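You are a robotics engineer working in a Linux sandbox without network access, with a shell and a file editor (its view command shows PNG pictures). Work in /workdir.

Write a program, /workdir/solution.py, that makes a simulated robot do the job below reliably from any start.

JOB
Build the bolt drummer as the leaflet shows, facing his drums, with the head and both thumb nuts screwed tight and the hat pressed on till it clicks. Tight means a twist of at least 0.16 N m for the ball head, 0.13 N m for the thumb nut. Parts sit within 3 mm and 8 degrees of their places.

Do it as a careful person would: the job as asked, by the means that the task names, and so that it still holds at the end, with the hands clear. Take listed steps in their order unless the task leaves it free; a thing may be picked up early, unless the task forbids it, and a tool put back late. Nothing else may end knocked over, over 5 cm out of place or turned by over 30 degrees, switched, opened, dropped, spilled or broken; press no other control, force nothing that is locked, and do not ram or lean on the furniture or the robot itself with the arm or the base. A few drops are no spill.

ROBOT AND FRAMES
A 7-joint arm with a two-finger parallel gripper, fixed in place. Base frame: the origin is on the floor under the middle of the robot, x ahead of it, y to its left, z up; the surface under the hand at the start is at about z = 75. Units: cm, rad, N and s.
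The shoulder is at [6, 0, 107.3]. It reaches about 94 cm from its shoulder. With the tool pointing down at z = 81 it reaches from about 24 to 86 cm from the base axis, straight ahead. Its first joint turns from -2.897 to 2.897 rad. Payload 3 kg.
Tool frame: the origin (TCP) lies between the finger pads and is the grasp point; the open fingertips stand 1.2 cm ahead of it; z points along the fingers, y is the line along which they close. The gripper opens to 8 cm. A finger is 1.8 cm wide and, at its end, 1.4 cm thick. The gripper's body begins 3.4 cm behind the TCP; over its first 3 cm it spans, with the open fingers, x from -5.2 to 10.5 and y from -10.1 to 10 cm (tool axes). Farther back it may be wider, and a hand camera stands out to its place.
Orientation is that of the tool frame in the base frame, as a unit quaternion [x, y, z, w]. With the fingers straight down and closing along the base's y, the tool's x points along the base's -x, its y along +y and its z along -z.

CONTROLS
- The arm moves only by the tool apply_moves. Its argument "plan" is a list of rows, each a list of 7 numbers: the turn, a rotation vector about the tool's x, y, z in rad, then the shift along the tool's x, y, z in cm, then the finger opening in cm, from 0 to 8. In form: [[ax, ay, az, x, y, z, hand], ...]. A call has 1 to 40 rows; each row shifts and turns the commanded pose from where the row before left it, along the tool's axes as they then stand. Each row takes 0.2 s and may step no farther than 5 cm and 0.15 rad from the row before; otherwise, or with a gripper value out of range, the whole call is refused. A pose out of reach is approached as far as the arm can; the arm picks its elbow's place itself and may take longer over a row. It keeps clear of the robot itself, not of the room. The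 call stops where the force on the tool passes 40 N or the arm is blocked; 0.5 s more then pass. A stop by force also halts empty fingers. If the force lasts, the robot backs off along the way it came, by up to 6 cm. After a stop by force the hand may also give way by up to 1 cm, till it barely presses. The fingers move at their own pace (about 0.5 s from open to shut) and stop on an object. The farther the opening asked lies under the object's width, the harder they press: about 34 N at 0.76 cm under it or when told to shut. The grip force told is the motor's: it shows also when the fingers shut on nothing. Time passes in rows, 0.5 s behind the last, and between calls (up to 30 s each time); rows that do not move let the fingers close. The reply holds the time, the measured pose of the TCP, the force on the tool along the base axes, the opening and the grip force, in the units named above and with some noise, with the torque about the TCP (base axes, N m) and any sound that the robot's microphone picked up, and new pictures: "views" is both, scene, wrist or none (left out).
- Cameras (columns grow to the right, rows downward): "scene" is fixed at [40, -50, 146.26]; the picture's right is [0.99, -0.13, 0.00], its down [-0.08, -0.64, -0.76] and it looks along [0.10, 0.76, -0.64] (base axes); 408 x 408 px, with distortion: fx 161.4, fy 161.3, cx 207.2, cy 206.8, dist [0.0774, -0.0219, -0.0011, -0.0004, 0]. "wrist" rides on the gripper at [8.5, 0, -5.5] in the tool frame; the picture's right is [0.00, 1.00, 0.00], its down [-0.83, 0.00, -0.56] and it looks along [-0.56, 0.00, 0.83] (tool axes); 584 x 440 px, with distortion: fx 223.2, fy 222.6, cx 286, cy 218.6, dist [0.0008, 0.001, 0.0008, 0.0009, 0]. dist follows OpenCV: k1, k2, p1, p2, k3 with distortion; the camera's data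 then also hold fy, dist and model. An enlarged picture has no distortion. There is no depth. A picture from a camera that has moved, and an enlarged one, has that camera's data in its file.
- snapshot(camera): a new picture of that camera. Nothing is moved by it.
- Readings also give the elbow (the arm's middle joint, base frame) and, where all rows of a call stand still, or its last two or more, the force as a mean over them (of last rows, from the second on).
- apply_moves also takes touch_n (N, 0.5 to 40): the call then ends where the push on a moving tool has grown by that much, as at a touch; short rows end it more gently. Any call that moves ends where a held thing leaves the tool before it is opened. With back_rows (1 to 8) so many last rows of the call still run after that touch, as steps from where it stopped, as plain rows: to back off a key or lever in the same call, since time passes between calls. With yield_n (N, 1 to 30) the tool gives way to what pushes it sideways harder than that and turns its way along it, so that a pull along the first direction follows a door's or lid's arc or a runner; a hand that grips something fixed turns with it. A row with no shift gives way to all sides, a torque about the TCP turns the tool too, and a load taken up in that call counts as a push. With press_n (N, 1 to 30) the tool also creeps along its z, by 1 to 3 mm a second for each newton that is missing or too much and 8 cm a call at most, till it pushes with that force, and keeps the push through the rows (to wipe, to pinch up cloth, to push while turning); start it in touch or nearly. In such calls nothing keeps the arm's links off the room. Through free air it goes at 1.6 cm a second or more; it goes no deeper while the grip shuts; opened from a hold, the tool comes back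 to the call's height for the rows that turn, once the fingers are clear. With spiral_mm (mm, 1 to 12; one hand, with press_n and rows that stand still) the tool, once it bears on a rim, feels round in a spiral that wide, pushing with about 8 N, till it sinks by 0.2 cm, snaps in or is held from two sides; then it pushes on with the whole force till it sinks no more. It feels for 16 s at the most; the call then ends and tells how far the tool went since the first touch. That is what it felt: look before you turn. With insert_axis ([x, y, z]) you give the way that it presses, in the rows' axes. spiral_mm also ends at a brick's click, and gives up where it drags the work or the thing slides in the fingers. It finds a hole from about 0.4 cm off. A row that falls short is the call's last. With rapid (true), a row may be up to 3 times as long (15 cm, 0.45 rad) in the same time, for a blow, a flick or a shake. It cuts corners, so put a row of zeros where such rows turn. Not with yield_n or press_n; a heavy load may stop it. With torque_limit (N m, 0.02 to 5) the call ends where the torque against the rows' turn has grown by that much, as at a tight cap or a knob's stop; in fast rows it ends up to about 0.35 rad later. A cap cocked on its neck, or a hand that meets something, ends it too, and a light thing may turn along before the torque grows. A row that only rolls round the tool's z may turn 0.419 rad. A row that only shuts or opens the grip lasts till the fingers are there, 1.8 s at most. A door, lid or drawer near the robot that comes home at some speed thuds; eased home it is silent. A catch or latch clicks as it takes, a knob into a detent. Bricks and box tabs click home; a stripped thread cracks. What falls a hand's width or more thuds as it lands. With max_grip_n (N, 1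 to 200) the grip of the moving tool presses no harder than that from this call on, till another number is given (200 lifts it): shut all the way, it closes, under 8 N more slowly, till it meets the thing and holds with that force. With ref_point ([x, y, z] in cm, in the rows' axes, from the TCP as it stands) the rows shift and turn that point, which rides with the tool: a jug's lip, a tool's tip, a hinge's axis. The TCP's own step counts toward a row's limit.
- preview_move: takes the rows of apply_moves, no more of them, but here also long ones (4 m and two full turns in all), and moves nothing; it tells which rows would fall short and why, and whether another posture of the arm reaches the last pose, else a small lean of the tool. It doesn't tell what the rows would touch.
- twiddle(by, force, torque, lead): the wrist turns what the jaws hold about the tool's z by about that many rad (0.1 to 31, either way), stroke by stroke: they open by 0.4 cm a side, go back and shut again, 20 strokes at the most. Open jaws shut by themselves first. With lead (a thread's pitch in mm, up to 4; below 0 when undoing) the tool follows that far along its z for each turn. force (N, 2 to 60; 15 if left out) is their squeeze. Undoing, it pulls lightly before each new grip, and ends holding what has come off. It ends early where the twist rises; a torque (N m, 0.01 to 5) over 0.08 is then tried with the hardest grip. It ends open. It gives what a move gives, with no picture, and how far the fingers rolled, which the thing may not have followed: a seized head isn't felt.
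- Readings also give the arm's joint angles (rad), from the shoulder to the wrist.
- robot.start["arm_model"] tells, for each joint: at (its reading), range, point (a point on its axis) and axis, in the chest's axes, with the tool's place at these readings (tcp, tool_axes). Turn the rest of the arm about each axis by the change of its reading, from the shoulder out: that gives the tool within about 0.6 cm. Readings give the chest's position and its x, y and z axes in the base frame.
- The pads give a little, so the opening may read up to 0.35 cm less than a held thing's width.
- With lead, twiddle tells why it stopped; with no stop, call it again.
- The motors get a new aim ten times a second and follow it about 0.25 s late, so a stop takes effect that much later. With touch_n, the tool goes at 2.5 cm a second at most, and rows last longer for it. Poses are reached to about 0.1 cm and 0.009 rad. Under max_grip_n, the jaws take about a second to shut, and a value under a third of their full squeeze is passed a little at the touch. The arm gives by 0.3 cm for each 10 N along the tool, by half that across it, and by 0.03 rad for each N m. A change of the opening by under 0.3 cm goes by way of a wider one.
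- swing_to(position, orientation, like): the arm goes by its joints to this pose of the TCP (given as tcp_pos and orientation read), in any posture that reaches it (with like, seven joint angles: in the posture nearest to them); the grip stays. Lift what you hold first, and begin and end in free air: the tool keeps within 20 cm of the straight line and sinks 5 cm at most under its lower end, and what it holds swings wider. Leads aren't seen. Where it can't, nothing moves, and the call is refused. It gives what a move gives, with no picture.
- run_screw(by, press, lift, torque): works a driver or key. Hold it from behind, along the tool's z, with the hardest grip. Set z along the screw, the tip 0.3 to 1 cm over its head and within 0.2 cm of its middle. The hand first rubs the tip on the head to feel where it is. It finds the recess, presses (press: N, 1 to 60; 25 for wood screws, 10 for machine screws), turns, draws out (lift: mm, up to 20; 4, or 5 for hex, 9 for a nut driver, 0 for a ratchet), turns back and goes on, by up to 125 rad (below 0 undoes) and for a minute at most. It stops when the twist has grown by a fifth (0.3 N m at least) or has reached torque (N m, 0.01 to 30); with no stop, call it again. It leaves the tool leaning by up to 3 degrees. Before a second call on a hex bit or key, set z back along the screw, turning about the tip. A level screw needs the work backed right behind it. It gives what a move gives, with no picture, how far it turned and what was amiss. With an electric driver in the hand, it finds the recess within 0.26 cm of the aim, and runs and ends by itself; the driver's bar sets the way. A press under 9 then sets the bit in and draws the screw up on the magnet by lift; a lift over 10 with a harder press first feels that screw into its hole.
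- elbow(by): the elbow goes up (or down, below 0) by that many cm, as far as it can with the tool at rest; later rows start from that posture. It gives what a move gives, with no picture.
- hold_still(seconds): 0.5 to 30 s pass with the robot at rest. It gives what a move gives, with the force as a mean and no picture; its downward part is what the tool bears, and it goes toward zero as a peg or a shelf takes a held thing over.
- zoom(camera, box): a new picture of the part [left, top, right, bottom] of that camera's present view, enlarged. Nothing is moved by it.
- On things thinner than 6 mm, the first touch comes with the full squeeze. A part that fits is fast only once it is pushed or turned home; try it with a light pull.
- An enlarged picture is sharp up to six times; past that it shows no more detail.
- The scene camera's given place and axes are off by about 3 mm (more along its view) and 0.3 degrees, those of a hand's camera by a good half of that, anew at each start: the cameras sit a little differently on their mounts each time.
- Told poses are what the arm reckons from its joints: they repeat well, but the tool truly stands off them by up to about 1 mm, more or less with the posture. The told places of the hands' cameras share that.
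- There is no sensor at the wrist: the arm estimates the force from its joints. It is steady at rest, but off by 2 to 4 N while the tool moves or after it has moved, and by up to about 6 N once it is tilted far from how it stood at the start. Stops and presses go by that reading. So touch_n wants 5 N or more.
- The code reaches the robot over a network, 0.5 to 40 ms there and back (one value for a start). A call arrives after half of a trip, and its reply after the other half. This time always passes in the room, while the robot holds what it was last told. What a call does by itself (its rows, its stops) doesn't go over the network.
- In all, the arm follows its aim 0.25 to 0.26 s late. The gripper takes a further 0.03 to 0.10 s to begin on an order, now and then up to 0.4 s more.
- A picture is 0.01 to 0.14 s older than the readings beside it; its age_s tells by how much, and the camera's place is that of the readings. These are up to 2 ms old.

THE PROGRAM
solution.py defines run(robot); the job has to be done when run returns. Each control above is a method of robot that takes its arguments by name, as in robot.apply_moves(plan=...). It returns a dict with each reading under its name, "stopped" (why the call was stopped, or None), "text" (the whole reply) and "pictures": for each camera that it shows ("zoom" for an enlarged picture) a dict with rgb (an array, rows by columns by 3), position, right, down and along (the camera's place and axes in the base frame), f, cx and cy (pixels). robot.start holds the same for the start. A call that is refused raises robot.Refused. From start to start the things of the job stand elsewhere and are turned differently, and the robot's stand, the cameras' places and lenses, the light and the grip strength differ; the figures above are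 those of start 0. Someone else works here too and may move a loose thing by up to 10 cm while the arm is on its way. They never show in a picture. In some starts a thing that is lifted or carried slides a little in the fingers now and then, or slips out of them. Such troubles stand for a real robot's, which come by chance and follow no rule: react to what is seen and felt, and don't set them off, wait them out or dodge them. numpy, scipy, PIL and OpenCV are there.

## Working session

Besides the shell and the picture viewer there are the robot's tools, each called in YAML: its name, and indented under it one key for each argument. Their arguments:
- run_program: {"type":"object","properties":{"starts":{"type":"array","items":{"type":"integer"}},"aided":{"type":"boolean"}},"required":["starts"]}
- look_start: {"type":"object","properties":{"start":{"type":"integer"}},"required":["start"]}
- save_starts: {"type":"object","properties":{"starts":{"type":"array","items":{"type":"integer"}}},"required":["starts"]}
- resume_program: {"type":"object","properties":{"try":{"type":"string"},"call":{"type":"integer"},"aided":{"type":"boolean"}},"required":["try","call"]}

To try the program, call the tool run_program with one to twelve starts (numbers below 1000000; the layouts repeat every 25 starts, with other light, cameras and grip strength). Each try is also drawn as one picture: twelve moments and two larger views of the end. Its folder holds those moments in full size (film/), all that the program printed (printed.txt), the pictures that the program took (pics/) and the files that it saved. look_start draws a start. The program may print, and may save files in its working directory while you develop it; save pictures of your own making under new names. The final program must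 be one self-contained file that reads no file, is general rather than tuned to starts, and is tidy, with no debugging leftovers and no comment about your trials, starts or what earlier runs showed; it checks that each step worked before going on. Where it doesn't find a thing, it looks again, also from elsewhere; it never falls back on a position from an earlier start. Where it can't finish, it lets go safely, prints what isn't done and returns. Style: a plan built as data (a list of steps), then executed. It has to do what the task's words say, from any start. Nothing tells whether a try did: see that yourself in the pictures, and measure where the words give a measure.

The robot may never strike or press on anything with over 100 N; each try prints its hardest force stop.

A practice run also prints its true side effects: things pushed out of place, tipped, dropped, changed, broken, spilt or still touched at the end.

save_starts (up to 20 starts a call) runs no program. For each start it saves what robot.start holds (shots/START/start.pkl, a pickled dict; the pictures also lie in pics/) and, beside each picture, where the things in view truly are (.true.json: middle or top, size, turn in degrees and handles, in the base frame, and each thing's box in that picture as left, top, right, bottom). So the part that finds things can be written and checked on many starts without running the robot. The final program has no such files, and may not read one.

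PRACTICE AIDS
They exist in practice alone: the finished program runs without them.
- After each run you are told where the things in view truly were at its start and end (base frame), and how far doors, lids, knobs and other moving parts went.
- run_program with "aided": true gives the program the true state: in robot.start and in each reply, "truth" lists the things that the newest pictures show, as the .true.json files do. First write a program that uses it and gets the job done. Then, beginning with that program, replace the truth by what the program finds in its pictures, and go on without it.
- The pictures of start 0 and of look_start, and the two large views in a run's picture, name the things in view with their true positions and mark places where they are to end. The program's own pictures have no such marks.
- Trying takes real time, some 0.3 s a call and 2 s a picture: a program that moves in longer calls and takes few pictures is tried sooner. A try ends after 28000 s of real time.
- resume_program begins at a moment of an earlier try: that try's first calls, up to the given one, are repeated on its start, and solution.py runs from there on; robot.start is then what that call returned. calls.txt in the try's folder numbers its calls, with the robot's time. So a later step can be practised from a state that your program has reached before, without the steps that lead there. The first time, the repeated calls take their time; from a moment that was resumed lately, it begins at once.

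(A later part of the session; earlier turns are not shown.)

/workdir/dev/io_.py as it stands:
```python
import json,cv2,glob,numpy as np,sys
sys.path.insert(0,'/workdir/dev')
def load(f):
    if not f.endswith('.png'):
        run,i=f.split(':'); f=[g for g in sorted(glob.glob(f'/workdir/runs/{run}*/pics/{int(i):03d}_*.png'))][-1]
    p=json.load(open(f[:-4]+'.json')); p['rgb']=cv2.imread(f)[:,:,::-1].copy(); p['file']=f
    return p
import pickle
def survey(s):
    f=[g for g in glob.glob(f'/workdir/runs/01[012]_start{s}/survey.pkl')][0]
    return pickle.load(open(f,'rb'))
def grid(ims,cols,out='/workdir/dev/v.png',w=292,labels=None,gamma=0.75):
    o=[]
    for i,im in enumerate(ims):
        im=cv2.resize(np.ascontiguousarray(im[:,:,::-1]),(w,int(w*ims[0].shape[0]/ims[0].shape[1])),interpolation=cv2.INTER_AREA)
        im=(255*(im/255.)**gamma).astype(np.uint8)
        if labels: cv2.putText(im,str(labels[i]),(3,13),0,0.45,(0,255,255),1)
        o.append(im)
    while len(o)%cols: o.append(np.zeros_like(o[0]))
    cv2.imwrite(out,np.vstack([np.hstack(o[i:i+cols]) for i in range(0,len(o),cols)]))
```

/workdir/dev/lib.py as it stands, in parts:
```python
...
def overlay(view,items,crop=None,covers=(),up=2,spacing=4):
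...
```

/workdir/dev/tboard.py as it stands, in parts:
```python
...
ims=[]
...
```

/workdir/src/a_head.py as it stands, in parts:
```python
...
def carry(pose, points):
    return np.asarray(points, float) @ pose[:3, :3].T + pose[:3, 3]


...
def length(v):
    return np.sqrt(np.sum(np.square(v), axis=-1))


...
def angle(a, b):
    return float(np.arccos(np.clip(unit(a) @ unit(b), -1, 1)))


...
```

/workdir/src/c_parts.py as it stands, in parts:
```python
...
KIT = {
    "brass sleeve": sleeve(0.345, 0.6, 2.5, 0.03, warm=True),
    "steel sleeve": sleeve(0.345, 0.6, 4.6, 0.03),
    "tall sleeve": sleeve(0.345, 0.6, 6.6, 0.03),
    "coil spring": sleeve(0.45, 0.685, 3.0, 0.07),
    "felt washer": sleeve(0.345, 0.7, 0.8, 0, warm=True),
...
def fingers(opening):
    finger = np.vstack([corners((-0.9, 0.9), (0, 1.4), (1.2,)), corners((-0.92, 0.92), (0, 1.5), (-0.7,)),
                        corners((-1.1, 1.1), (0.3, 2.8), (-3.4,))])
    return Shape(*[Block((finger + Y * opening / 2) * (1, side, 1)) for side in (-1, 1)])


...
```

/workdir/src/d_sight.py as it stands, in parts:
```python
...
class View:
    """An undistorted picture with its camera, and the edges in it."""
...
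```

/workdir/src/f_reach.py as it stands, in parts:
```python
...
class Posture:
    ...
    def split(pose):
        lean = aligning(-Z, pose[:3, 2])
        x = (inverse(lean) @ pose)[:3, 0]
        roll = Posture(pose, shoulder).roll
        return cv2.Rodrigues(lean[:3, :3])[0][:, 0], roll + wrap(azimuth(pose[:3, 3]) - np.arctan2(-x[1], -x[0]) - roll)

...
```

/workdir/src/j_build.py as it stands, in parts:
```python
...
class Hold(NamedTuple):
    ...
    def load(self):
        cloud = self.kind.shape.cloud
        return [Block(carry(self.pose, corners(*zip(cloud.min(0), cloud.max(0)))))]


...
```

```bash
cd /workdir; for s in 0 3 4 5 13 16 18 19 22; do echo "== $s"; grep -E 'GAUGE' runs/030_start$s/log.txt | awk '{printf "%s %s; ", substr($3,1,5), ($4 ~ /^[-0-9N]/ ? $4 : $5)}'; echo; done; tail -n 3 runs/030_start{0,18,13,22}/log.txt | cut -c1-900
```

```text
== 0
brass -0.01; brass 0.01; long 0.04; ball 0.0; wide 0.05; six-s 0.03; coppe -0.0; leg 0.11; tall 0.06; steel -0.05; coil 0.12; small -0.02; arm 0.05; large -0.02; felt None; ball 0.44; ball -0.05; small None; hat 0.02; thumb 0.67; thumb 0.05; thumb 0.61; thumb -0.02; 
== 3
brass 0.09; brass 0.03; long 0.0; ball -0.0; wide 0.02; six-s 0.13; coppe 0.01; leg -0.02; tall 0.02; steel -0.04; coil 0.04; small 0.02; arm 0.08; large -0.0; felt None; ball 0.48; ball 0.0; small -0.71; hat 0.0; thumb 0.6; thumb 0.08; thumb 0.59; thumb 0.03; thumb 0.06; 
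== 4
brass -0.02; brass -0.0; long 0.13; ball -0.0; wide 0.02; six-s 0.06; coppe 0.01; leg 0.1; tall -0.0; steel 0.06; coil 0.04; small 0.04; arm 0.03; large 0.04; felt 0.07; ball 0.47; ball -0.11; small 0.04; hat 0.04; thumb None; 
== 5
brass 0.02; brass -0.01; long -0.02; ball 0.02; wide 0.19; six-s 0.1; coppe 0.1; leg 0.05; tall 0.01; steel -0.01; coil 0.03; small 0.02; arm 0.03; large 0.0; felt -0.08; ball 0.52; ball 0.0; small 0.03; hat 0.0; thumb 0.76; thumb -0.05; 
== 13
brass 0.02; brass -0.0; long -0.05; ball -0.03; wide 0.14; six-s 0.09; coppe 0.04; leg 0.14; tall -0.07; steel 0.04; coil 0.19; small 0.0; arm 0.03; large 0.02; felt 0.02; ball 0.48; ball -0.0; small -0.02; hat 0.01; thumb 0.68; thumb 0.03; thumb 0.67; thumb -0.0; 
== 16
brass -0.02; brass 0.0; long 0.07; ball 0.03; wide 0.01; six-s 0.11; coppe 0.09; leg 0.08; tall 0.03; steel 0.12; coil 0.0; small 0.0; arm 0.06; large 0.03; felt 0.09; ball 0.52; ball -0.01; ball -0.15; ball 0.01; small 0.05; hat 0.02; thumb 0.67; thumb -0.01; thumb 0.0; thumb 0.68; thumb -0.1; thumb -0.11; thumb -0.15; thumb -0.14; thumb -0.14; 
== 18
brass 0.07; brass 0.09; long 0.09; ball 0.05; wide 0.1; six-s 0.12; coppe 0.06; leg 0.08; tall -0.0; steel 0.1; coil 0.18; small 0.03; arm 0.08; large None; felt None; ball 0.49; ball -0.01; small -0.65; hat 0.06; thumb 0.74; thumb 0.11; thumb 0.7; thumb -0.24; 
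== 19
brass 0.03; brass -0.09; long 0.06; ball 0.02; wide 0.09; six-s 0.06; coppe 0.05; leg 0.09; tall -0.04; steel 0.04; coil 0.09; small 0.06; arm 0.13; large -0.01; felt 0.06; ball 0.48; ball -0.05; ball -0.02; small 0.04; hat 0.02; thumb 0.68; thumb 0.04; thumb 0.6; thumb -0.02; 
== 22
brass 0.01; brass 0.02; long 0.04; ball 0.04; wide 0.05; six-s 0.09; coppe 0.13; leg 0.08; tall 0.06; steel 0.02; coil -0.04; small 0.08; arm 0.04; large 0.04; felt 0.19; ball 0.52; ball -0.01; small 0.04; hat 0.01; thumb 0.69; thumb -0.03; thumb 0.68; thumb -0.08; 
==> runs/030_start0/log.txt <==
928 zoom [long nut [ 0.09  8.87 78.02] tilt 0 turn -59] [wide washer [ 0.16  8.8  79.62] tilt 0 turn 15] [leg nut [ 0.02  7.24 78.92] tilt 0 turn -1] [coil spring [ 0.09  8.87 82.52] tilt 0 turn -93] [arm nut [ 0.17  6.67 83.62] tilt 0 turn 0] [steel sleeve [-8.11  6.59 78.82] tilt 0 turn 1] [small cymbal [-8.18  6.66 81.22] tilt 1 turn -16] [felt washer [-6.69  3.62 76.92] tilt 180 turn 38] [small cymbal [-8.11  6.59 81.02] tilt 0 turn -76] [tall sleeve [ 8.23  6.69 79.82] tilt 0 turn 131] [large cymbal [ 8.23  6.69 83.02] tilt 0 turn -2] [brass sleeve [ 4.35  3.08 77.72] tilt 0 turn -33] [brass sleeve [-4.14  3.06 77.72] tilt 0 turn -74] [copper drum [-4.14  3.06 79.82] tilt 0 turn -124] [six-sided drum [ 4.35  3.08 79.82] tilt 0 turn 119] [ball bearing [ 0.04  0.73 78.62] tilt 162 turn -180]
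929 zoom [long nut [ 0.09  8.87 78.02] tilt 0 turn -59] [wide washer [ 0.16  8.8  79.62] tilt 0 turn 15] [leg nut [ 0.02  7.24 78.92] tilt 0 turn -1] [coil spring [ 0.09  8.87 82.52] tilt 0 turn -93] [arm nut [ 0.17  6.67 83.62] tilt 0 turn 0] [steel sleeve [-8.11  6.59 78.82] tilt 0 turn 1] [small cymbal [-8.18  6.66 81.22] tilt 1 turn -16] [felt washer [-6.69  3.62 76.92] tilt 180 turn 38] [small cymbal [-8.11  6.59 81.02] tilt 0 turn -76] [tall sleeve [ 8.23  6.69 79.82] tilt 0 turn 131] [large cymbal [ 8.23  6.69 83.02] tilt 0 turn -2] [brass sleeve [ 4.35  3.08 77.72] tilt 0 turn -33] [brass sleeve [-4.14  3.06 77.72] tilt 0 turn -74] [copper drum [-4.14  3.06 79.82] tilt 0 turn -124] [six-sided drum [ 4.35  3.08 79.82] tilt 0 turn 119] [ball bearing [ 0.04  0.73 78.62] tilt 162 turn -180]
930 zoom [long nut [ 0.09  8.87 78.02] tilt 0 turn -59] [wide washer [ 0.16  8.8  79.62] tilt 0 turn 15] [leg nut [ 0.02  7.24 78.92] tilt 0 turn -1] [coil spring [ 0.09  8.87 82.52] tilt 0 turn -93] [arm nut [ 0.17  6.67 83.62] tilt 0 turn 0] [small cymbal [-8.18  6.66 81.22] tilt 1 turn -16] [felt washer [-6.69  3.62 76.92] tilt 180 turn 38] [small cymbal [-8.11  6.59 81.02] tilt 0 turn -76] [tall sleeve [ 8.23  6.69 79.82] tilt 0 turn 131] [large cymbal [ 8.23  6.69 83.02] tilt 0 turn -2] [brass sleeve [ 4.35  3.08 77.72] tilt 0 turn -33] [brass sleeve [-4.14  3.06 77.72] tilt 0 turn -74] [copper drum [-4.14  3.06 79.82] tilt 0 turn -124] [six-sided drum [ 4.35  3.08 79.82] tilt 0 turn 119] [ball bearing [ 0.04  0.73 78.62] tilt 162 turn -180] [ball head [ 0.09  8.87 86.62] tilt 0 turn 1]

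==> runs/030_start18/log.txt <==
932 zoom [long nut [ 0.2   8.91 78.1 ] tilt 180 turn 57] [leg nut [ 0.11  7.31 79.  ] tilt 0 turn -2] [coil spring [ 0.2   8.91 82.6 ] tilt 0 turn -89] [arm nut [ 0.21  6.71 83.7 ] tilt 0 turn -1] [steel sleeve [-7.99  6.79 78.9 ] tilt 0 turn 10] [small cymbal [-7.99  6.79 81.1 ] tilt 0 turn 44] [felt washer [-6.18  3.79 77.  ] tilt 0 turn 26] [small cymbal [-7.99  6.79 81.3 ] tilt 1 turn 14] [tall sleeve [ 8.31  6.63 79.9 ] tilt 0 turn -136] [large cymbal [12.5   7.84 75.8 ] tilt 180 turn -72] [brass sleeve [ 4.32  3.12 77.8 ] tilt 0 turn -176] [brass sleeve [-4.08  3.1  77.8 ] tilt 0 turn -47] [copper drum [-4.08  3.2  79.9 ] tilt 0 turn -148] [six-sided drum [ 4.32  3.12 79.9 ] tilt 0 turn -122] [ball bearing [ 0.12  0.91 78.7 ] tilt 0 turn 179] [ball head [ 0.2   8.91 86.7 ] tilt 0 turn 132]
933 zoom [long nut [ 0.2   8.91 78.1 ] tilt 180 turn 57] [wide washer [ 0.2   8.91 79.7 ] tilt 0 turn -1] [leg nut [ 0.11  7.31 79.  ] tilt 0 turn -2] [coil spring [ 0.2   8.91 82.6 ] tilt 0 turn -89] [arm nut [ 0.21  6.71 83.7 ] tilt 0 turn -1] [steel sleeve [-7.99  6.79 78.9 ] tilt 0 turn 10] [small cymbal [-7.99  6.79 81.1 ] tilt 0 turn 44] [felt washer [-6.18  3.79 77.  ] tilt 0 turn 26] [small cymbal [-7.99  6.79 81.3 ] tilt 1 turn 14] [tall sleeve [ 8.31  6.63 79.9 ] tilt 0 turn -136] [large cymbal [12.5   7.84 75.8 ] tilt 180 turn -72] [brass sleeve [ 4.32  3.12 77.8 ] tilt 0 turn -176] [brass sleeve [-4.08  3.1  77.8 ] tilt 0 turn -47] [copper drum [-4.08  3.2  79.9 ] tilt 0 turn -148] [six-sided drum [ 4.32  3.12 79.9 ] tilt 0 turn -122] [ball bearing [ 0.12  0.91 78.7 ] tilt 0 turn 179]
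934 zoom [long nut [ 0.2   8.91 78.1 ] tilt 180 turn 57] [leg nut [ 0.11  7.31 79.  ] tilt 0 turn -2] [coil spring [ 0.2   8.91 82.6 ] tilt 0 turn -89] [arm nut [ 0.21  6.71 83.7 ] tilt 0 turn -1] [steel sleeve [-7.99  6.79 78.9 ] tilt 0 turn 10] [small cymbal [-7.99  6.79 81.1 ] tilt 0 turn 44] [felt washer [-6.18  3.79 77.  ] tilt 0 turn 26] [small cymbal [-7.99  6.79 81.3 ] tilt 1 turn 14] [tall sleeve [ 8.31  6.63 79.9 ] tilt 0 turn -136] [large cymbal [12.5   7.84 75.8 ] tilt 180 turn -72] [brass sleeve [ 4.32  3.12 77.8 ] tilt 0 turn -176] [brass sleeve [-4.08  3.1  77.8 ] tilt 0 turn -47] [copper drum [-4.08  3.2  79.9 ] tilt 0 turn -148] [six-sided drum [ 4.32  3.12 79.9 ] tilt 0 turn -122] [ball bearing [ 0.12  0.91 78.7 ] tilt 0 turn 179] [ball head [ 0.2   8.91 86.7 ] tilt 0 turn 132]

==> runs/030_start13/log.txt <==
880 zoom [long nut [ 0.03  8.89 78.02] tilt 180 turn -62] [wide washer [-0.04  8.82 79.62] tilt 0 turn 165] [leg nut [ 0.03  7.34 78.92] tilt 0 turn 1] [coil spring [ 0.03  8.89 82.52] tilt 0 turn -103] [arm nut [ 0.03  6.63 83.62] tilt 0 turn 1] [steel sleeve [-8.1   6.68 78.82] tilt 0 turn 27] [small cymbal [-8.17  6.61 81.92] tilt 0 turn 27] [felt washer [-8.17  6.61 81.62] tilt 0 turn 56] [small cymbal [-8.1   6.68 81.02] tilt 0 turn 44] [tall sleeve [ 8.24  6.65 79.82] tilt 0 turn -137] [large cymbal [ 8.24  6.65 83.02] tilt 0 turn -2] [brass sleeve [-4.06  3.08 77.72] tilt 0 turn 20] [brass sleeve [ 4.28  3.1  77.72] tilt 0 turn -47] [copper drum [-4.13  3.15 79.82] tilt 0 turn 83] [six-sided drum [ 4.28  3.1  79.82] tilt 0 turn -120] [ball bearing [ 0.12  0.76 78.62] tilt 45 turn -180]
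881 zoom [long nut [ 0.03  8.89 78.02] tilt 180 turn -62] [wide washer [-0.04  8.82 79.62] tilt 0 turn 165] [leg nut [ 0.03  7.34 78.92] tilt 0 turn 1] [coil spring [ 0.03  8.89 82.52] tilt 0 turn -103] [arm nut [ 0.03  6.63 83.62] tilt 0 turn 1] [steel sleeve [-8.1   6.68 78.82] tilt 0 turn 27] [small cymbal [-8.17  6.61 81.92] tilt 0 turn 27] [felt washer [-8.17  6.61 81.62] tilt 0 turn 56] [small cymbal [-8.1   6.68 81.02] tilt 0 turn 44] [tall sleeve [ 8.24  6.65 79.82] tilt 0 turn -137] [large cymbal [ 8.24  6.65 83.02] tilt 0 turn -2] [brass sleeve [-4.06  3.08 77.72] tilt 0 turn 20] [brass sleeve [ 4.28  3.1  77.72] tilt 0 turn -47] [copper drum [-4.13  3.15 79.82] tilt 0 turn 83] [six-sided drum [ 4.28  3.1  79.82] tilt 0 turn -120] [ball bearing [ 0.12  0.76 78.62] tilt 45 turn -180]
882 zoom [long nut [ 0.03  8.89 78.02] tilt 180 turn -62] [wide washer [-0.04  8.82 79.62] tilt 0 turn 165] [leg nut [ 0.03  7.34 78.92] tilt 0 turn 1] [coil spring [ 0.03  8.89 82.52] tilt 0 turn -103] [arm nut [ 0.03  6.63 83.62] tilt 0 turn 1] [steel sleeve [-8.1   6.68 78.82] tilt 0 turn 27] [small cymbal [-8.17  6.61 81.92] tilt 0 turn 27] [felt washer [-8.17  6.61 81.62] tilt 0 turn 56] [small cymbal [-8.1   6.68 81.02] tilt 0 turn 44] [tall sleeve [ 8.24  6.65 79.82] tilt 0 turn -137] [large cymbal [ 8.24  6.65 83.02] tilt 0 turn -2] [brass sleeve [-4.06  3.08 77.72] tilt 0 turn 20] [brass sleeve [ 4.28  3.1  77.72] tilt 0 turn -47] [copper drum [-4.13  3.15 79.82] tilt 0 turn 83] [six-sided drum [ 4.28  3.1  79.82] tilt 0 turn -120] [ball bearing [ 0.12  0.76 78.62] tilt 45 turn -180]

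==> runs/030_start22/log.txt <==
872 zoom [long nut [ 0.23  8.86 77.99] tilt 0 turn 179] [wide washer [ 0.3   8.93 79.59] tilt 0 turn 43] [leg nut [ 0.23  7.3  78.89] tilt 0 turn -1] [coil spring [ 0.3   8.79 82.49] tilt 0 turn -4] [arm nut [ 0.23  6.6  83.59] tilt 0 turn -1] [steel sleeve [-7.97  6.74 78.79] tilt 0 turn 11] [small cymbal [-7.9   6.81 80.99] tilt 0 turn 163] [felt washer [-7.9   6.81 81.59] tilt 0 turn 55] [small cymbal [-7.9   6.81 81.89] tilt 0 turn 9] [tall sleeve [ 8.37  6.53 79.79] tilt 0 turn 13] [large cymbal [ 8.44  6.6  82.99] tilt 0 turn -3] [brass sleeve [-3.94  3.13 77.69] tilt 0 turn -4] [brass sleeve [ 4.41  2.99 77.69] tilt 0 turn 112] [copper drum [-4.08  3.13 79.79] tilt 0 turn 94] [six-sided drum [ 4.41  2.99 79.79] tilt 0 turn -2] [ball bearing [ 0.17  0.73 78.59] tilt 0 turn -1]
873 zoom [long nut [ 0.23  8.86 77.99] tilt 0 turn 179] [wide washer [ 0.3   8.93 79.59] tilt 0 turn 43] [leg nut [ 0.23  7.3  78.89] tilt 0 turn -1] [coil spring [ 0.3   8.79 82.49] tilt 0 turn -4] [arm nut [ 0.23  6.6  83.59] tilt 0 turn -1] [steel sleeve [-7.97  6.74 78.79] tilt 0 turn 11] [small cymbal [-7.9   6.81 80.99] tilt 0 turn 163] [felt washer [-7.9   6.81 81.59] tilt 0 turn 55] [small cymbal [-7.9   6.81 81.89] tilt 0 turn 9] [tall sleeve [ 8.37  6.53 79.79] tilt 0 turn 13] [large cymbal [ 8.44  6.6  82.99] tilt 0 turn -3] [brass sleeve [-3.94  3.13 77.69] tilt 0 turn -4] [brass sleeve [ 4.41  2.99 77.69] tilt 0 turn 112] [copper drum [-4.08  3.13 79.79] tilt 0 turn 94] [six-sided drum [ 4.41  2.99 79.79] tilt 0 turn -2] [ball bearing [ 0.17  0.73 78.59] tilt 0 turn -1]
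874 zoom [long nut [ 0.23  8.86 77.99] tilt 0 turn 179] [wide washer [ 0.3   8.93 79.59] tilt 0 turn 43] [leg nut [ 0.23  7.3  78.89] tilt 0 turn -1] [coil spring [ 0.3   8.79 82.49] tilt 0 turn -4] [arm nut [ 0.23  6.6  83.59] tilt 0 turn -1] [steel sleeve [-7.97  6.74 78.79] tilt 0 turn 11] [small cymbal [-7.9   6.81 80.99] tilt 0 turn 163] [felt washer [-7.9   6.81 81.59] tilt 0 turn 55] [small cymbal [-7.9   6.81 81.89] tilt 0 turn 9] [tall sleeve [ 8.37  6.53 79.79] tilt 0 turn 13] [large cymbal [ 8.44  6.6  82.99] tilt 0 turn -3] [brass sleeve [-3.94  3.13 77.69] tilt 0 turn -4] [brass sleeve [ 4.41  2.99 77.69] tilt 0 turn 112] [copper drum [-4.08  3.13 79.79] tilt 0 turn 94] [six-sided drum [ 4.41  2.99 79.79] tilt 0 turn -2] [ball bearing [ 0.17  0.73 78.59] tilt 0 turn -1]
```

```bash
cd /workdir; cat > dev/seg.sh <<'E'
#!/bin/bash
# seg.sh RUN START name [occurrence] : that step's log
awk -v n="===== $3 call" -v k="${4:-1}" 'index($0,"=====")>0{on=0} index($0,n)>0{c++; if(c==k)on=1} on' /workdir/runs/$1_start$2/log.txt | sed -E 's/ q \[[^]]*\]//; s/ tz \S+//; s/  +/ /g; s/stopped in row/ROW/; s/: the force on the tool changed by as much as was asked.*/ TOUCH/' | cut -c1-${W:-190}
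E
chmod +x dev/seg.sh; dev/seg.sh 030 0 "felt washer"; dev/seg.sh 030 3 "felt washer" | tail -n 22;  dev/seg.sh 030 18 "felt washer" | tail -n 22;  dev/seg.sh 030 18 "large cymbal" | tail -n 22
```

```text
 # ===== felt washer call 505 real 1604 clock 785.2
 # plan felt washer cost 0.5 w 1.4 lean 7 direct t 0.3
 # inspect felt washer [-7.51 -7.06 76.47] z[ 0. -0. 1.] yaw 0.0
506 apply 12 t 789.0 [-9.23 -0.73 85.53] w 3.89 f [1. 1. 0.] 
507 zoom [felt washer [-7.47 -7.03 76.72] tilt 0 turn 0]
508 apply 5 t 790.5 [-7.58 -6.96 83.31] w 3.89 f [-0. 1. 2.] 
509 apply 2 t 791.5 [-7.53 -7.01 82.36] w 3.89 f [-0. 0. 3.] 
510 zoom [felt washer [-7.47 -7.03 76.72] tilt 0 turn 0]
 # inspect sup 0.68 proof 4.9 d [0. 0. 0.] rot [-0. 0. 0.] at [-7.46 -7.01 76.38] z[ 0. -0. 1.] yaw 0.0
 # seen [-7.46 -7.01 76.38] z[ 0. -0. 1.] yaw 0.0 sup 0.75 proof 10.9
511 apply 5 t 793.7 [-7.43 -6.97 79.77] w 3.0 f [0. 2. 0.] 
512 apply 9 touch_n=7 t 796.0 [-7.44 -6.93 77.32] w 3.0 f [-0. 2. 3.] 
513 apply 2 max_grip_n=20 t 797.5 [-7.45 -6.9 77.34] w 1.11 f [-1. 1. 2.] 
514 apply 4 t 798.8 [-7.44 -6.93 78.85] w 1.11 f [ 0. 1. -1.] 
 # picked w 1.11 force 18.2
 # seating lean 7 h 0.35 [-8.23 6.71 82.31]
515 apply 15 t 802.4 [-11.53 12.48 89.11] w 1.11 f [ 0. -1. 1.] 
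516 zoom [felt washer [-11.47 12.34 88.52] tilt 0 turn 14]
517 apply 5 t 803.9 [-8.2 6.69 86.89] w 1.11 f [0. 3. 1.] 
518 apply 2 t 804.8 [-8.21 6.74 86. ] w 1.11 f [0. 3. 2.] 
519 zoom [felt washer [-8.2 6.69 85.42] tilt 0 turn 14]
 # measure_hold sup 0.37 proof 0.0 d [-0.06 0.11 0.04] rot [-1.6 -0.5 -0. ] at [-8.25 6.72 85.08] z[-0.01 0.03 1. ] yaw 14.9
 # measure_hold sup 0.43 proof 0.7 d [-0.03 0.02 0.01] rot [-1.1 -0. 0.2] at [-8.67 7.41 84.43] z[ 0.03 -0.04 1. ] yaw 15.1
 # measure_post sup 0.69 proof 27.3 d [ 0.02 -0.06 0.05] rot [ 0. -0.1 0. ] at [0.14 0.01 0.05] z[-0. -0. 1.] yaw 0.0
 # measure_post sup 0.68 proof 27.1 d [ 0.02 -0.01 0.05] rot [ 0.1 -0.1 0. ] at [0.14 0.01 0.06] z[-0. -0. 1.] yaw 0.0
 # seating lean 10 h 0.3 [-7.8 5.98 82.96]
520 apply 6 t 807.7 [-7.89 6.01 85.42] w 1.11 f [0. 1. 1.] 
521 apply 2 t 808.6 [-7.73 5.96 85.53] w 1.11 f [-0. 1. 1.] 
522 apply 2 t 809.5 [-7.87 6.03 85.43] w 1.11 f [0. 1. 1.] 
523 apply 2 t 810.5 [-7.81 5.93 85.44] w 1.11 f [1. 2. 1.] 
524 apply 2 t 811.4 [-7.81 6.04 85.54] w 1.11 f [-0. 2. 1.] 
525 apply 10 touch_n=7 t 813.9 [-7.74 5.96 84.32] w 1.11 f [0. 2. 2.] 
526 apply 4 touch_n=7 t 815.2 [-7.7 5.92 83.34] w 1.11 f [-0. -0. 3.] 
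527 apply 2 t 816.3 [-7.78 6.02 83.33] w 2.0 f [-0. -0. 2.] 
528 apply 4 t 817.6 [-7.8 5.97 84.83] w 2.0 f [ 0. 1. -0.] 
529 apply 2 t 818.5 [-7.8 5.94 86.73] w 2.0 f [0. 1. 0.] 
530 zoom [felt washer [-7.51 5.62 81.52] tilt 19 turn 13]
 # gauge sup 0.11 proof -1.1 d [-0.01 0.02 0.24] rot [-0.3 -0.1 -0. ] at [-8.22 6.62 81.59] z[-0. 0. 1.] yaw 15.0
 # gauge sup 0.11 proof -1.1 d [ 0. 0. -0.02] rot [-0. 0. -0.] at [-8.21 6.6 81.62] z[-0. 0. 1.] yaw 15.0
 # GAUGE felt washer None [ 0. -0. 15.]
445 zoom [felt washer [-2.46 5.03 89.42] tilt 1 turn -140]
446 apply 5 t 750.2 [-8.18 6.72 88.42] w 1.1 f [-1. -1. -0.] 
447 apply 2 t 751.2 [-8.12 6.65 85.9 ] w 1.1 f [-1. 1. -1.] 
448 zoom [felt washer [-8.16 6.52 85.32] tilt 1 turn -140]
 # measure_hold sup 0.36 proof 0.0 d [ 0.01 0.03 -0.05] rot [ 0.9 -1.5 -0. ] at [-8.14 6.59 84.96] z[0.01 0.03 1. ] yaw -135.2
 # measure_hold sup 0.42 proof 0.6 d [0.02 0.03 0.03] rot [ 0.4 -0.7 -0.2] at [-7.84 7.63 84.24] z[-0.01 -0.05 1. ] yaw -135.4
 # measure_post sup 0.68 proof 19.7 d [-0.08 -0.1 -0.03] rot [-0. -0. 0.] at [-0.04 -0.1 -0.03] z[-0. 0. 1.] yaw 0.0
 # measure_post sup 0.68 proof 19.7 d [-0.02 0.02 -0.03] rot [ 0. -0. 0.] at [-0.04 -0.1 -0.03] z[-0. -0. 1.] yaw 0.0
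 # seating lean 3 h 0 [-8.45 5.71 83.07]
449 apply 6 t 754.5 [-8.54 5.69 85.63] w 1.1 f [-0. 1. 0.] 
450 apply 2 t 755.5 [-8.43 5.72 85.52] w 1.1 f [-0. 1. 0.] 
451 apply 2 t 756.4 [-8.44 5.72 85.63] w 1.1 f [-1. 1. -0.] 
452 apply 2 t 757.3 [-8.49 5.71 85.56] w 1.1 f [ 0. 1. -0.] 
453 apply 10 touch_n=7 t 759.9 [-8.46 5.73 84.53] w 1.1 f [-0. 1. -0.] 
454 apply 5 touch_n=7 t 761.4 [-8.49 5.72 82.97] w 1.1 f [-0. 1. 0.] 
455 apply 2 t 762.4 [-8.49 5.72 82.98] w 2.0 f [-0. 1. 0.] 
456 apply 4 t 763.7 [-8.47 5.68 84.51] w 2.0 f [ 0. 1. -3.] 
457 apply 3 t 764.9 [-8.47 5.74 86.78] w 2.0 f [ 0. 1. -2.] 
458 zoom [felt washer [-8.58 5.32 81.42] tilt 19 turn -141]
 # gauge sup 0.09 proof -0.9 d [0.01 0.01 0.15] rot [ 0.1 -0.3 -0. ] at [-8.2 6.61 81.5 ] z[0. 0.01 1. ] yaw -135.0
 # gauge sup 0.09 proof -0.9 d [ 0.01 -0. -0.01] rot [-0. -0.2 0. ] at [-8.2 6.6 81.51] z[0. 0. 1.] yaw -135.0
 # GAUGE felt washer None [ 0. -0. -135.]
514 apply 5 t 869.2 [-8.23 6.62 87.87] w 1.12 f [ 1. 1. -0.] 
515 apply 2 t 870.1 [-8.27 6.67 85.98] w 1.12 f [-2. 0. -1.] 
516 zoom [felt washer [-8.21 6.67 85.4 ] tilt 2 turn 29]
 # measure_hold sup 0.29 proof 0.1 d [ 0. -0.02 -0.06] rot [-4.1 -0.9 -0. ] at [-8.22 6.57 85.04] z[-0.05 0.06 1. ] yaw 30.0
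 # measure_hold sup 0.43 proof 0.8 d [ 0.01 0.01 -0. ] rot [-0.4 -0.3 -0.1] at [-8.75 7.12 84.4 ] z[-0. 0. 1.] yaw 29.9
 # measure_post sup 0.62 proof 25.0 d [ 0.05 -0.08 0.06] rot [ 0. -0.1 0. ] at [ 0.19 -0.02 0.07] z[-0. -0. 1.] yaw 0.0
 # measure_post sup 0.62 proof 25.1 d [ 0.05 -0.02 0.06] rot [ 0. -0.1 0. ] at [ 0.18 -0.02 0.07] z[-0. -0. 1.] yaw 0.0
 # seating lean 7 h 0 [-7.73 6.14 82.93]
517 apply 6 t 873.2 [-7.76 6.12 85.39] w 1.12 f [ 1. 1. -0.] 
518 apply 2 t 874.1 [-7.76 6.12 85.4 ] w 1.12 f [0. 1. 0.] 
519 apply 2 t 875.1 [-7.69 6.17 85.51] w 1.12 f [ 0. 0. -1.] 
520 apply 2 t 876.0 [-7.68 6.18 85.44] w 1.12 f [-0. -0. -1.] 
521 apply 2 t 876.9 [-7.78 6.14 85.42] w 1.12 f [ 0. 0. -1.] 
522 apply 10 touch_n=7 t 879.5 [-7.8 6.11 84.42] w 1.12 f [-1. 1. 0.] 
523 apply 5 touch_n=7 t 880.6 [-7.8 6.13 84.42] w 1.12 f [ 0. 1. -1.] ROW 3 TOUCH
524 apply 2 t 881.8 [-7.8 6.13 84.41] w 2.02 f [ 0. 1. -2.] 
525 apply 4 t 883.1 [-7.79 6.06 85.9 ] w 2.02 f [-0. 1. -1.] 
526 apply 2 t 884.0 [-7.79 6.03 86.88] w 2.02 f [ 0. 0. -1.] 
527 zoom [felt washer [-6.36 3.76 77. ] tilt 0 turn 27]
 # gauge sup 0.06 proof -0.8 d [ 0.01 0. -0.05] rot [0. 0.2 0. ] at [-8.2 6.6 81.3] z[0. 0. 1.] yaw 30.0
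 # gauge sup 0.10 proof -1.2 d [-0. 0. -0.01] rot [-0.2 -0.1 -0. ] at [-8.21 6.6 81.69] z[-0. 0. 1.] yaw 30.0
 # GAUGE felt washer None [-0. -0. 30.]
 # seating lean 8 h 0 [ 8.19 6.54 83.29]
488 apply 6 t 831.6 [ 3.55 11.19 89.3 ] w 4.7 f [1. 0. 0.] 
489 zoom [large cymbal [ 3.53 11.28 89.1 ] tilt 21 turn -135]
490 apply 5 t 833.2 [ 8.24 6.53 87.21] w 4.7 f [ 0. 0. -2.] 
491 apply 2 t 834.1 [ 8.18 6.54 86.09] w 4.7 f [ 0. 0. -1.] 
492 zoom [large cymbal [ 8.14 6.59 85.9 ] tilt 22 turn -135]
 # measure_hold sup 0.09 proof -2.7 d [-0.01 -0. 0.02] rot [-0.9 0.8 -0. ] at [ 8.19 6.6 85.72] z[-0. -0.02 1. ] yaw -134.9
 # measure_hold sup 0.24 proof 0.0 d [0.04 0.03 0.06] rot [ 3. 1.2 -0.5] at [ 7.69 7.17 84.99] z[-0.25 0.22 0.94] yaw -134.8
 # measure_post sup 0.58 proof 15.4 d [ 0.05 -0.13 0.04] rot [ 0. -0. 0.] at [ 0.12 -0.12 0.04] z[-0. -0. 1.] yaw 0.0
 # measure_post sup 0.58 proof 15.4 d [-0.01 -0.01 0.04] rot [ 0. -0. 0.] at [ 0.12 -0.11 0.04] z[-0. -0. 1.] yaw 0.0
 # seating lean 11 h 0 [ 9.3 6.81 83.68]
493 apply 12 t 838.4 [ 9.25 6.93 85.38] w 4.7 f [-0. 2. -4.] 
494 apply 2 t 839.3 [ 9.3 6.89 85.37] w 4.7 f [-1. 0. -3.] 
495 apply 10 touch_n=7 t 841.8 [ 9.23 6.96 84.4 ] w 4.7 f [-1. 1. 1.] 
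496 apply 3 touch_n=7 t 843.0 [ 9.28 6.92 83.62] w 4.7 f [ 0. 1. -1.] 
497 apply 2 t 844.1 [ 9.25 6.9 83.57] w 5.62 f [ 0. 2. -2.] 
498 apply 4 t 845.5 [ 9.25 6.89 85.08] w 5.62 f [ 1. 1. -1.] 
499 apply 3 t 846.6 [ 9.23 6.86 87.13] w 5.62 f [-2. 1. -3.] 
500 zoom [large cymbal [12.49 7.83 75.8 ] tilt 180 turn -71]
 # gauge sup 0.06 proof -3.5 d [-0.01 0.02 -0.02] rot [ 0. -0.2 -0. ] at [ 8.2 6.62 82.88] z[-0. 0. 1.] yaw -75.0
 # gauge sup 0.11 proof -2.7 d [-0. -0.04 0.09] rot [ 0.5 -0.3 0. ] at [ 8.21 6.56 84.58] z[-0.01 0. 1. ] yaw -75.0
 # GAUGE large cymbal None [ -0. -0. -75.]
```

```bash
cd /workdir; export OMP_NUM_THREADS=1 OPENBLAS_NUM_THREADS=1; cat > dev/holds.py <<'E'
exec(open('/workdir/dev/lib.py').read())
import re,os
def cases(run):
    out=[]
    for d in sorted(glob.glob(f'/workdir/runs/{run}_start*')):
        L={int(l.split()[0]):l for l in open(d+'/log.txt') if l[0].isdigit()}
        for f in sorted(glob.glob(d+'/look*.pkl')):
            n=int(f[-8:-4]); k=pickle.load(open(f,'rb'))
            T=[(m[0],np.array(m[1].split(),float),int(m[2]),int(m[3])) for m in re.findall(r'\[([a-z -]+) \[([^\]]*)\] tilt (\d+) turn (-?\d+)\]',L[n])]
            k.update(id=f"{d.split('start')[1]}:{n}",truth=T,file=f); out.append(k)
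    return out
def views_of(k): return [View(p,pose,[(fingers(round(k['width'],1)),t)]) for p,pose,t in k['views']]
def hold_cases(run):
    out=[]
    for k in cases(run):
        if k['hold']:
            name,pose,w=k['hold'][:3]; P=k['tool']@pose; c=carry(P,KIT[name].shape.centre)
            t=min(k['truth'],key=lambda t:length(t[1]-c),default=None)
            k.update(name=name,P=P,t=t if t is not None and length(t[1]-c)<3 else None); out.append(k)
    return out
E
cat > /tmp/t3.py <<'E'
exec(open('/workdir/dev/holds.py').read())
H=hold_cases('030'); print(len(H)); ims=[];Lb=[]
for k in H:
    if k['t'] is None: print(k['id'],k['name'],'no truth'); continue
    kind=KIT[k['name']]; e=(k['t'][1]-carry(k['P'],kind.shape.centre))@k['tool'][:3,:3]; tilt=np.degrees(angle(k['P'][:3,2],Z))
    dt=k['t'][2]-tilt
    if kind.flips: dt=min(abs(dt),abs(180-k['t'][2]-tilt))
    if (length(e)>.3 or abs(dt)>4) and k['name']!='ball bearing': print(k['id'],k['name'],e.round(2),round(dt),'w',k['width'])
    if k['id'] in('0:519','3:448','18:516','18:492'): ims.append(overlay(views_of(k)[1],[(kind.shape,k['P'])],None,up=1)); Lb.append(k['id'])
grid(ims,2,w=584,labels=Lb)
E
python3 /tmp/t3.py
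```

```text
224
0:546 ball head no truth
0:681 hat no truth
0:703 thumb nut no truth
0:839 thumb nut no truth
13:310 leg nut [ 0.13 -0.06  0.27] 5 w 1.87
13:455 arm nut [-0.05  0.05  0.51] 1 w 1.66
13:529 ball head no truth
13:643 hat no truth
13:667 thumb nut no truth
13:780 thumb nut no truth
16:234 copper drum [-0.04  0.08 -0.07] 6 w 2.7
16:462 ball head no truth
16:729 hat no truth
16:754 thumb nut no truth
16:943 thumb nut no truth
18:136 long nut [0.32 0.05 0.33] 0 w 1.87
18:471 large cymbal [-0.08 -0.05  0.02] 19 w 4.7
18:481 large cymbal [ 0.4  -0.02 -0.28] 26 w 4.7
18:492 large cymbal [-0.04  0.05  0.02] 22 w 4.7
18:566 ball head no truth
18:689 hat no truth
18:715 thumb nut no truth
18:842 thumb nut no truth
19:603 ball head no truth
19:761 hat no truth
19:787 thumb nut no truth
19:895 thumb nut no truth
2:83 brass sleeve [-0.01  0.12  0.34] 0 w 1.15
2:112 brass sleeve [-0.13 -0.11  0.26] 0 w 1.15
22:193 six-sided drum [-0.02 -0.16  0.51] 7 w 2.68
22:521 ball head no truth
22:642 hat no truth
22:670 thumb nut no truth
22:782 thumb nut no truth
3:398 arm nut [0.09 0.06 0.42] 0 w 1.66
3:472 ball head no truth
3:587 hat no truth
3:609 thumb nut no truth
3:733 thumb nut no truth
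4:516 felt washer [-0.01 -0.01 -0.11] 21 w 1.24
4:542 ball head no truth
4:673 hat no truth
4:698 thumb nut no truth
5:502 ball head no truth
5:624 hat no truth
5:704 thumb nut no truth
```

View /workdir/dev/v.png

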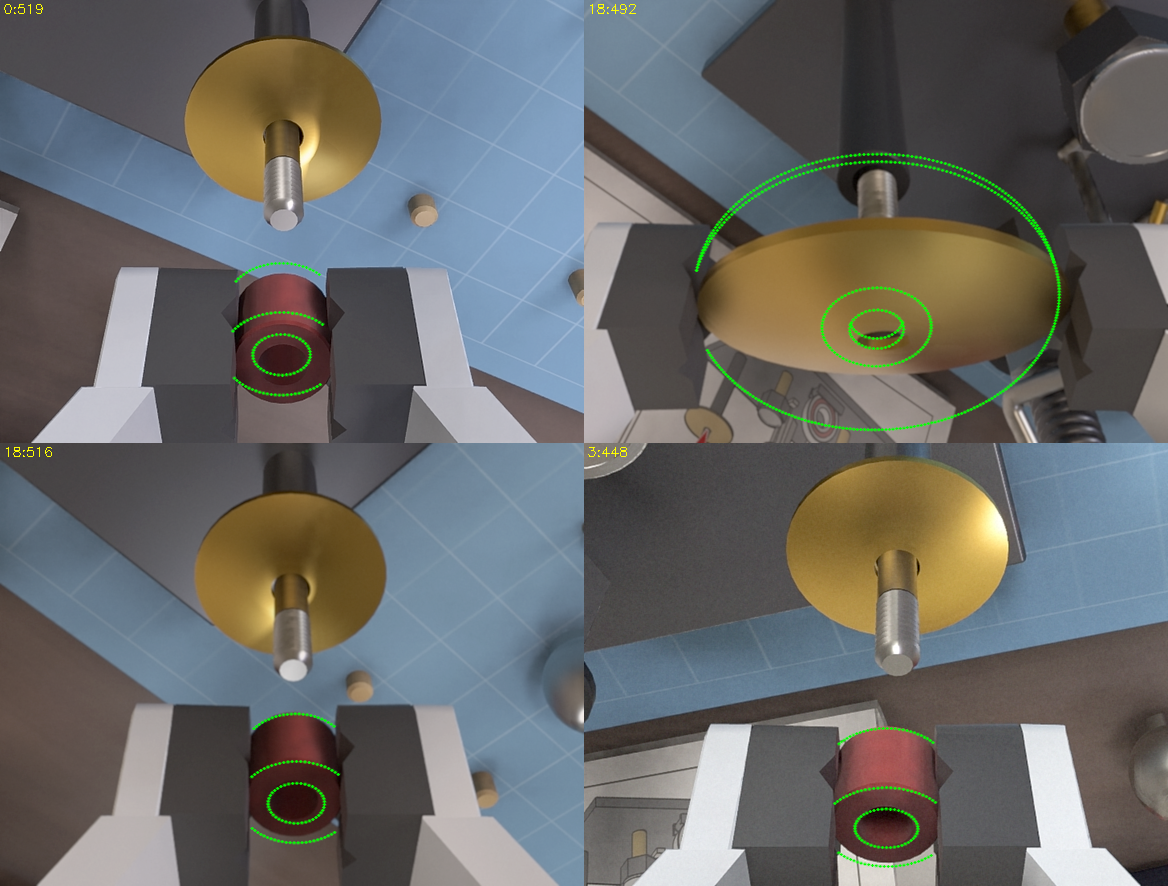

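```bash
cd /workdir; W=170 dev/seg.sh 030 4 "thumb nut" | head -62; echo ......; W=170 dev/seg.sh 030 5 "thumb nut" 1 | grep -v -E '^[0-9]+ (apply|zoom)( [0-9]+ t [0-9.]+ \[[^]]*\] w [0-9.]+ f \[[^]]*\] )?$' | head -50
```

```text
 # ===== thumb nut call 683 real 2243 clock 1094.6
 # plan thumb nut cost 0.9 w 1.78 lean 0 direct t 1.0
 # inspect thumb nut [-5.11 -3.63 75.65] z[-0. 0. 1.] yaw 0.0
684 apply 5 t 1097.6 [-5.11 2.9 89.98] w 4.32 f [ 0. -2. 2.] 
685 apply 3 t 1098.7 [-5.14 2.82 86.14] w 4.32 f [-0. 0. 1.] 
686 zoom
687 apply 4 t 1100.0 [-5.08 -3.65 84.52] w 4.32 f [ 1. -1. 1.] 
688 apply 2 t 1101.0 [-5.06 -3.6 82.16] w 4.32 f [ 0. -0. 1.] 
689 zoom
 # inspect sup 0.54 proof 6.6 d [-0. -0. -0.] rot [-0. -0. -0.] at [-5.11 -3.59 75.68] z[ 0. -0. 1.] yaw 0.0
 # seen [-5.11 -3.59 75.68] z[ 0. -0. 1.] yaw 0.0 sup 0.54 proof 12.6
690 apply 5 t 1102.9 [-5.15 -3.57 79.7 ] w 3.42 f [ 0. -0. 2.] 
691 apply 9 touch_n=7 t 1105.2 [-5.21 -3.6 77.12] w 3.42 f [-1. -2. 2.] 
692 apply 2 max_grip_n=20 t 1107.0 [-5.2 -3.6 77.12] w 1.7 f [-1. -2. 2.] 
693 apply 4 t 1108.3 [-5.18 -3.6 78.63] w 1.7 f [ 1. -1. 1.] 
 # picked w 1.7 force 20.0
 # seating lean 0 h 0 [-8.26 6.53 84.33]
694 apply 14 t 1111.6 [-12.75 11.03 90.62] w 1.7 f [-0. -2. 1.] 
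695 zoom
696 apply 6 t 1113.4 [-8.23 6.53 89.03] w 1.7 f [ 1. -1. 0.] 
697 apply 2 t 1114.3 [-8.37 6.58 86.45] w 1.7 f [ 1. -0. 2.] 
698 zoom
 # measure_hold sup 0.14 proof -0.7 d [-0.05 0.01 0.04] rot [0.8 0.4 0. ] at [-8.38 6.66 85.05] z[ 0.02 -0. 1. ] yaw 44.8
 # measure_hold sup 0.28 proof 0.6 d [-0.02 -0.07 -0.01] rot [-4.2 0.7 0.6] at [-9.03 7.26 84.47] z[ 0.06 -0.03 1. ] yaw 45.5
 # measure_post sup 0.58 proof 22.1 d [0.04 0.02 0.04] rot [0.1 0. 0. ] at [0.04 0.11 0.03] z[ 0. -0. 1.] yaw 0.0
 # measure_post sup 0.66 proof 28.4 d [ 0.01 -0.04 0.06] rot [ 0. -0.1 0. ] at [0.18 0.08 0.06] z[-0. -0. 1.] yaw 0.0
 # seating lean 4 h 0 [-7.67 5.99 84.93]
699 apply 6 t 1117.5 [-7.61 6.01 85.89] w 1.7 f [ 2. -1. -0.] 
700 apply 2 t 1118.4 [-7.66 5.93 85.9 ] w 1.7 f [ 2. -1. 0.] 
701 apply 2 t 1119.3 [-7.7 6. 85.92] w 1.7 f [ 2. -1. 1.] 
702 apply 9 touch_n=7 t 1121.6 [-7.62 5.92 84.96] w 1.7 f [ 2. -0. 2.] 
703 apply 1 touch_n=7 t 1122.3 [-7.71 5.99 84.95] w 1.7 f [1. 0. 2.] 
704 apply 2 t 1123.6 [-7.68 6.07 84.93] w 2.6 f [1. 0. 2.] 
705 apply 4 t 1125.0 [-7.68 6.04 86.42] w 2.6 f [ 1. -1. 2.] 
706 apply 2 t 1125.9 [-7.66 6.08 87.46] w 2.6 f [ 0. -1. 1.] 
707 zoom
 # gauge sup 0.06 proof -2.1 d [ 0. 0. -0.07] rot [-0.1 -0. -0. ] at [-8.21 6.6 82.2 ] z[-0. 0. 1.] yaw 45.0
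 # gauge sup 0.08 proof -1.5 d [-0.01 -0.01 -0.05] rot [-0.4 -0.3 0. ] at [-8.22 6.59 81.98] z[-0.01 0. 1. ] yaw 45.0
 # GAUGE thumb nut None [-0. -0. 45.]
 # RECOVER Setback('it is not on its post')
708 apply 3 t 1127.2 [-7.66 6.05 90.52] w 2.6 f [ 1. -0. 1.] 
 # plan thumb nut None t 2.9
 # inspect thumb nut [ -2.99 -12.6 75.57] z[-0. 0. 1.] yaw -0.0
709 apply 9 t 1132.8 [-3.66 -1.17 88.03] w 7.96 f [ 1. -1. 1.] 
710 zoom
711 apply 4 t 1134.1 [-3.69 -7.66 86.41] w 7.96 f [-1. -1. 0.] 
712 apply 2 t 1135.0 [-3.59 -7.58 84.17] w 7.96 f [-1. -2. 1.] 
713 zoom
 # inspect sup 0.56 proof 7.0 d [-0. 0. -0.] rot [ 0. -0. 0.] at [ -3.07 -12.6 75.69] z[ 0. -0. 1.] yaw -0.0
 # seen [ -3.07 -12.6 75.69] z[ 0. -0. 1.] yaw -0.0 sup 0.48 proof 8.7
 # plan thumb nut None t 3.6
 # RECOVER Setback('there is no way to take it')
714 apply 3 t 1140.1 [-3.57 -7.59 87.1 ] w 7.96 f [ 1. -2. 1.] 
 # plan thumb nut None t 3.6
 # inspect thumb nut [ -3.07 -12.6 75.69] z[ 0. -0. 1.] yaw -0.0
715 apply 4 t 1145.0 [-3.75 -1.14 88.25] w 7.96 f [-0. -1. 0.] 
716 zoom
717 apply 4 t 1146.3 [-3.74 -7.72 86.62] w 7.96 f [ 2. -1. 2.] 
718 apply 2 t 1147.3 [-3.71 -7.57 84.29] w 7.96 f [-0. -2. 1.] 
719 zoom
 # inspect sup 0.60 proof 7.7 d [ 0. -0. 0.] rot [ 0. 0. -0.] at [ -3.06 -12.6 75.66] z[ 0. -0. 1.] yaw -0.0
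 # seen [ -3.06 -12.6 75.66] z[ 0. -0. 1.] yaw -0.0 sup 0.56 proof 10.6
......
 # ===== thumb nut call 633 real 2228 clock 1019.3
 # plan thumb nut cost 0.9 w 1.78 lean 8 direct t 0.0
 # inspect thumb nut [-21.34 -5.01 75.56] z[-0. 0. 1.] yaw -0.0
 # inspect sup 0.48 proof 5.6 d [-0. -0. 0.] rot [ 0. 0. -0.] at [-21.22 -5.17 75.66] z[ 0. -0. 1.] yaw -0.0
 # seen [-21.22 -5.17 75.66] z[ 0. -0. 1.] yaw -0.0 sup 0.34 proof 5.6
643 apply 9 touch_n=7 t 1031.5 [-21.2 -5.1 77.18] w 3.16 f [0. 1. 2.] 
644 apply 2 max_grip_n=20 t 1033.2 [-21.2 -5.09 77.18] w 1.73 f [1. 0. 1.] 
 # picked w 1.73 force 20.5
 # seating lean 8 h 0 [-8.25 6.67 84.41]
646 apply 12 t 1038.1 [-12.88 11.28 89.66] w 0.0 f [-0. 1. -1.] ROW 12: the held thing left the tool; the commanded pose is now the measured on heard: thud
 # RECOVER Setback('ROW 12: the held thing left the tool; the commanded pose is now the measured one')
649 swing 0 t 1044.0 [ -2.97 -5.41 103.97] w 0.0 f [-1. -1. 1.] 
 # plan thumb nut cost 0.2 w 1.78 lean 0 direct t 0.0
 # inspect thumb nut [25.11 -0.41 75.69] z[0. 0. 1.] yaw -0.1
 # inspect sup 0.36 proof 3.5 d [-0. 0. -0.] rot [-0. 0. 0.] at [25.18 -0.56 75.69] z[0. 0. 1.] yaw -0.1
 # seen [25.18 -0.56 75.69] z[0. 0. 1.] yaw -0.1 sup 0.41 proof 8.2
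662 apply 9 touch_n=7 t 1059.8 [25.21 -0.54 77.2 ] w 3.37 f [-1. 0. 0.] 
663 apply 2 max_grip_n=20 t 1061.3 [25.18 -0.6 77.27] w 1.7 f [-1. 1. 0.] 
 # picked w 1.7 force 20.3
 # seating lean 0 h 0 [-8.24 6.63 84.48]
665 apply 36 t 1067.8 [-0.52 1.4 82.29] w 1.7 f [ 1. -1. 0.] ROW 24: the force on the tool passed its limit at 40 N (the readings are from a
 # RECOVER Setback('ROW 24: the force on the tool passed its limit at 40 N (the readings are from after the stop); the commanded pose is now the measured one')
667 apply 28 touch_n=7 t 1079.3 [16.65 2.54 76.98] w 1.7 f [-0. -1. 1.] 
 # survey (3.6545425176932227, 29.654542517693223) [-10.46 15.54] ['thumb nut', 'thumb nut']
 # thumb nut [16.52 2.47 75.6 ] z[0. 0. 1.] yaw -0.0 0.46 10.4
 # missing ['thumb nut'] 29
 # plan thumb nut cost 0.5 w 1.78 lean 0 direct t 0.2
 # inspect thumb nut [16.52 2.47 75.6 ] z[0. 0. 1.] yaw -0.0
 # inspect sup 0.41 proof 4.3 d [-0. 0. -0.] rot [-0. 0. -0.] at [16.4 2.45 75.68] z[0. 0. 1.] yaw 0.0
 # seen [16.4 2.45 75.68] z[0. 0. 1.] yaw 0.0 sup 0.45 proof 9.6
697 apply 9 touch_n=7 t 1118.4 [16.38 2.47 77.26] w 3.4 f [ 0. -0. -1.] 
698 apply 2 max_grip_n=20 t 1119.9 [16.38 2.47 77.27] w 1.7 f [-0. -1. -1.] 
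 # picked w 1.7 force 20.1
 # seating lean 0 h 0 [-8.21 6.58 84.48]
 # measure_hold sup 0.46 proof 3.7 d [-0.06 -0.03 0.01] rot [-0. 0.1 0. ] at [-8.23 6.62 85.09] z[-0. -0. 1.] yaw 135.3
 # measure_hold sup 0.37 proof 1.2 d [ 0.05 -0.08 0.03] rot [0.1 1.5 0.4] at [-8.68 6.88 84.75] z[ 0.04 -0.02 1. ] yaw 135.7
 # measure_post sup 0.30 proof 6.8 d [-0.01 -0.13 0.13] rot [ 0. -0. 0.] at [ 0.02 -0.11 0.13] z[-0. -0. 1.] yaw 0.0
 # measure_post sup 0.31 proof 6.5 d [-0.01 -0.01 -0.01] rot [ 0. -0. 0.] at [-0.07 -0.06 -0.01] z[-0. -0. 1.] yaw 0.0
 # seating lean 0 h 0 [-8.16 6.61 84.47]
709 apply 9 touch_n=7 t 1140.0 [-8.23 6.63 84.56] w 1.67 f [-0. 1. -1.] ROW 9 TOUCH
710 apply 1 touch_n=7 t 1140.7 [-8.23 6.63 84.56] w 1.67 f [-2. 1. 0.] 
711 apply 1 touch_n=7 t 1141.4 [-8.23 6.63 84.56] w 1.67 f [-3. 2. 1.] 
 # gauge sup 0.07 proof -2.0 d [0.02 0.02 0.01] rot [ 0.7 -0. -0. ] at [-8.2 6.61 82.28] z[0.01 0.01 1. ] yaw 135.0
 # gauge sup 0.41 proof 4.3 d [-0.03 0. -0.02] rot [-0.2 1. -0. ] at [-8.23 6.6 83.03] z[-0.02 0.01 1. ] yaw 135.0
 # GAUGE thumb nut 0.76 [ -1.3 0.2 135. ]
 # sector 1.75
718 apply 2 max_grip_n=200 t 1150.8 [-8.26 6.61 86.68] w 2.35 f [ 1. -1. -1.] 
719 apply 10 touch_n=7 t 1153.3 [-8.21 6.63 83.66] w 2.35 f [-0. -0. 0.] 
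 # TWISTS free [-4, 2, 7, -6, 2, 3]
 # TWISTS seated [17, 12, 6, 5, 24, 22, 12, 12, -2, 17]
```

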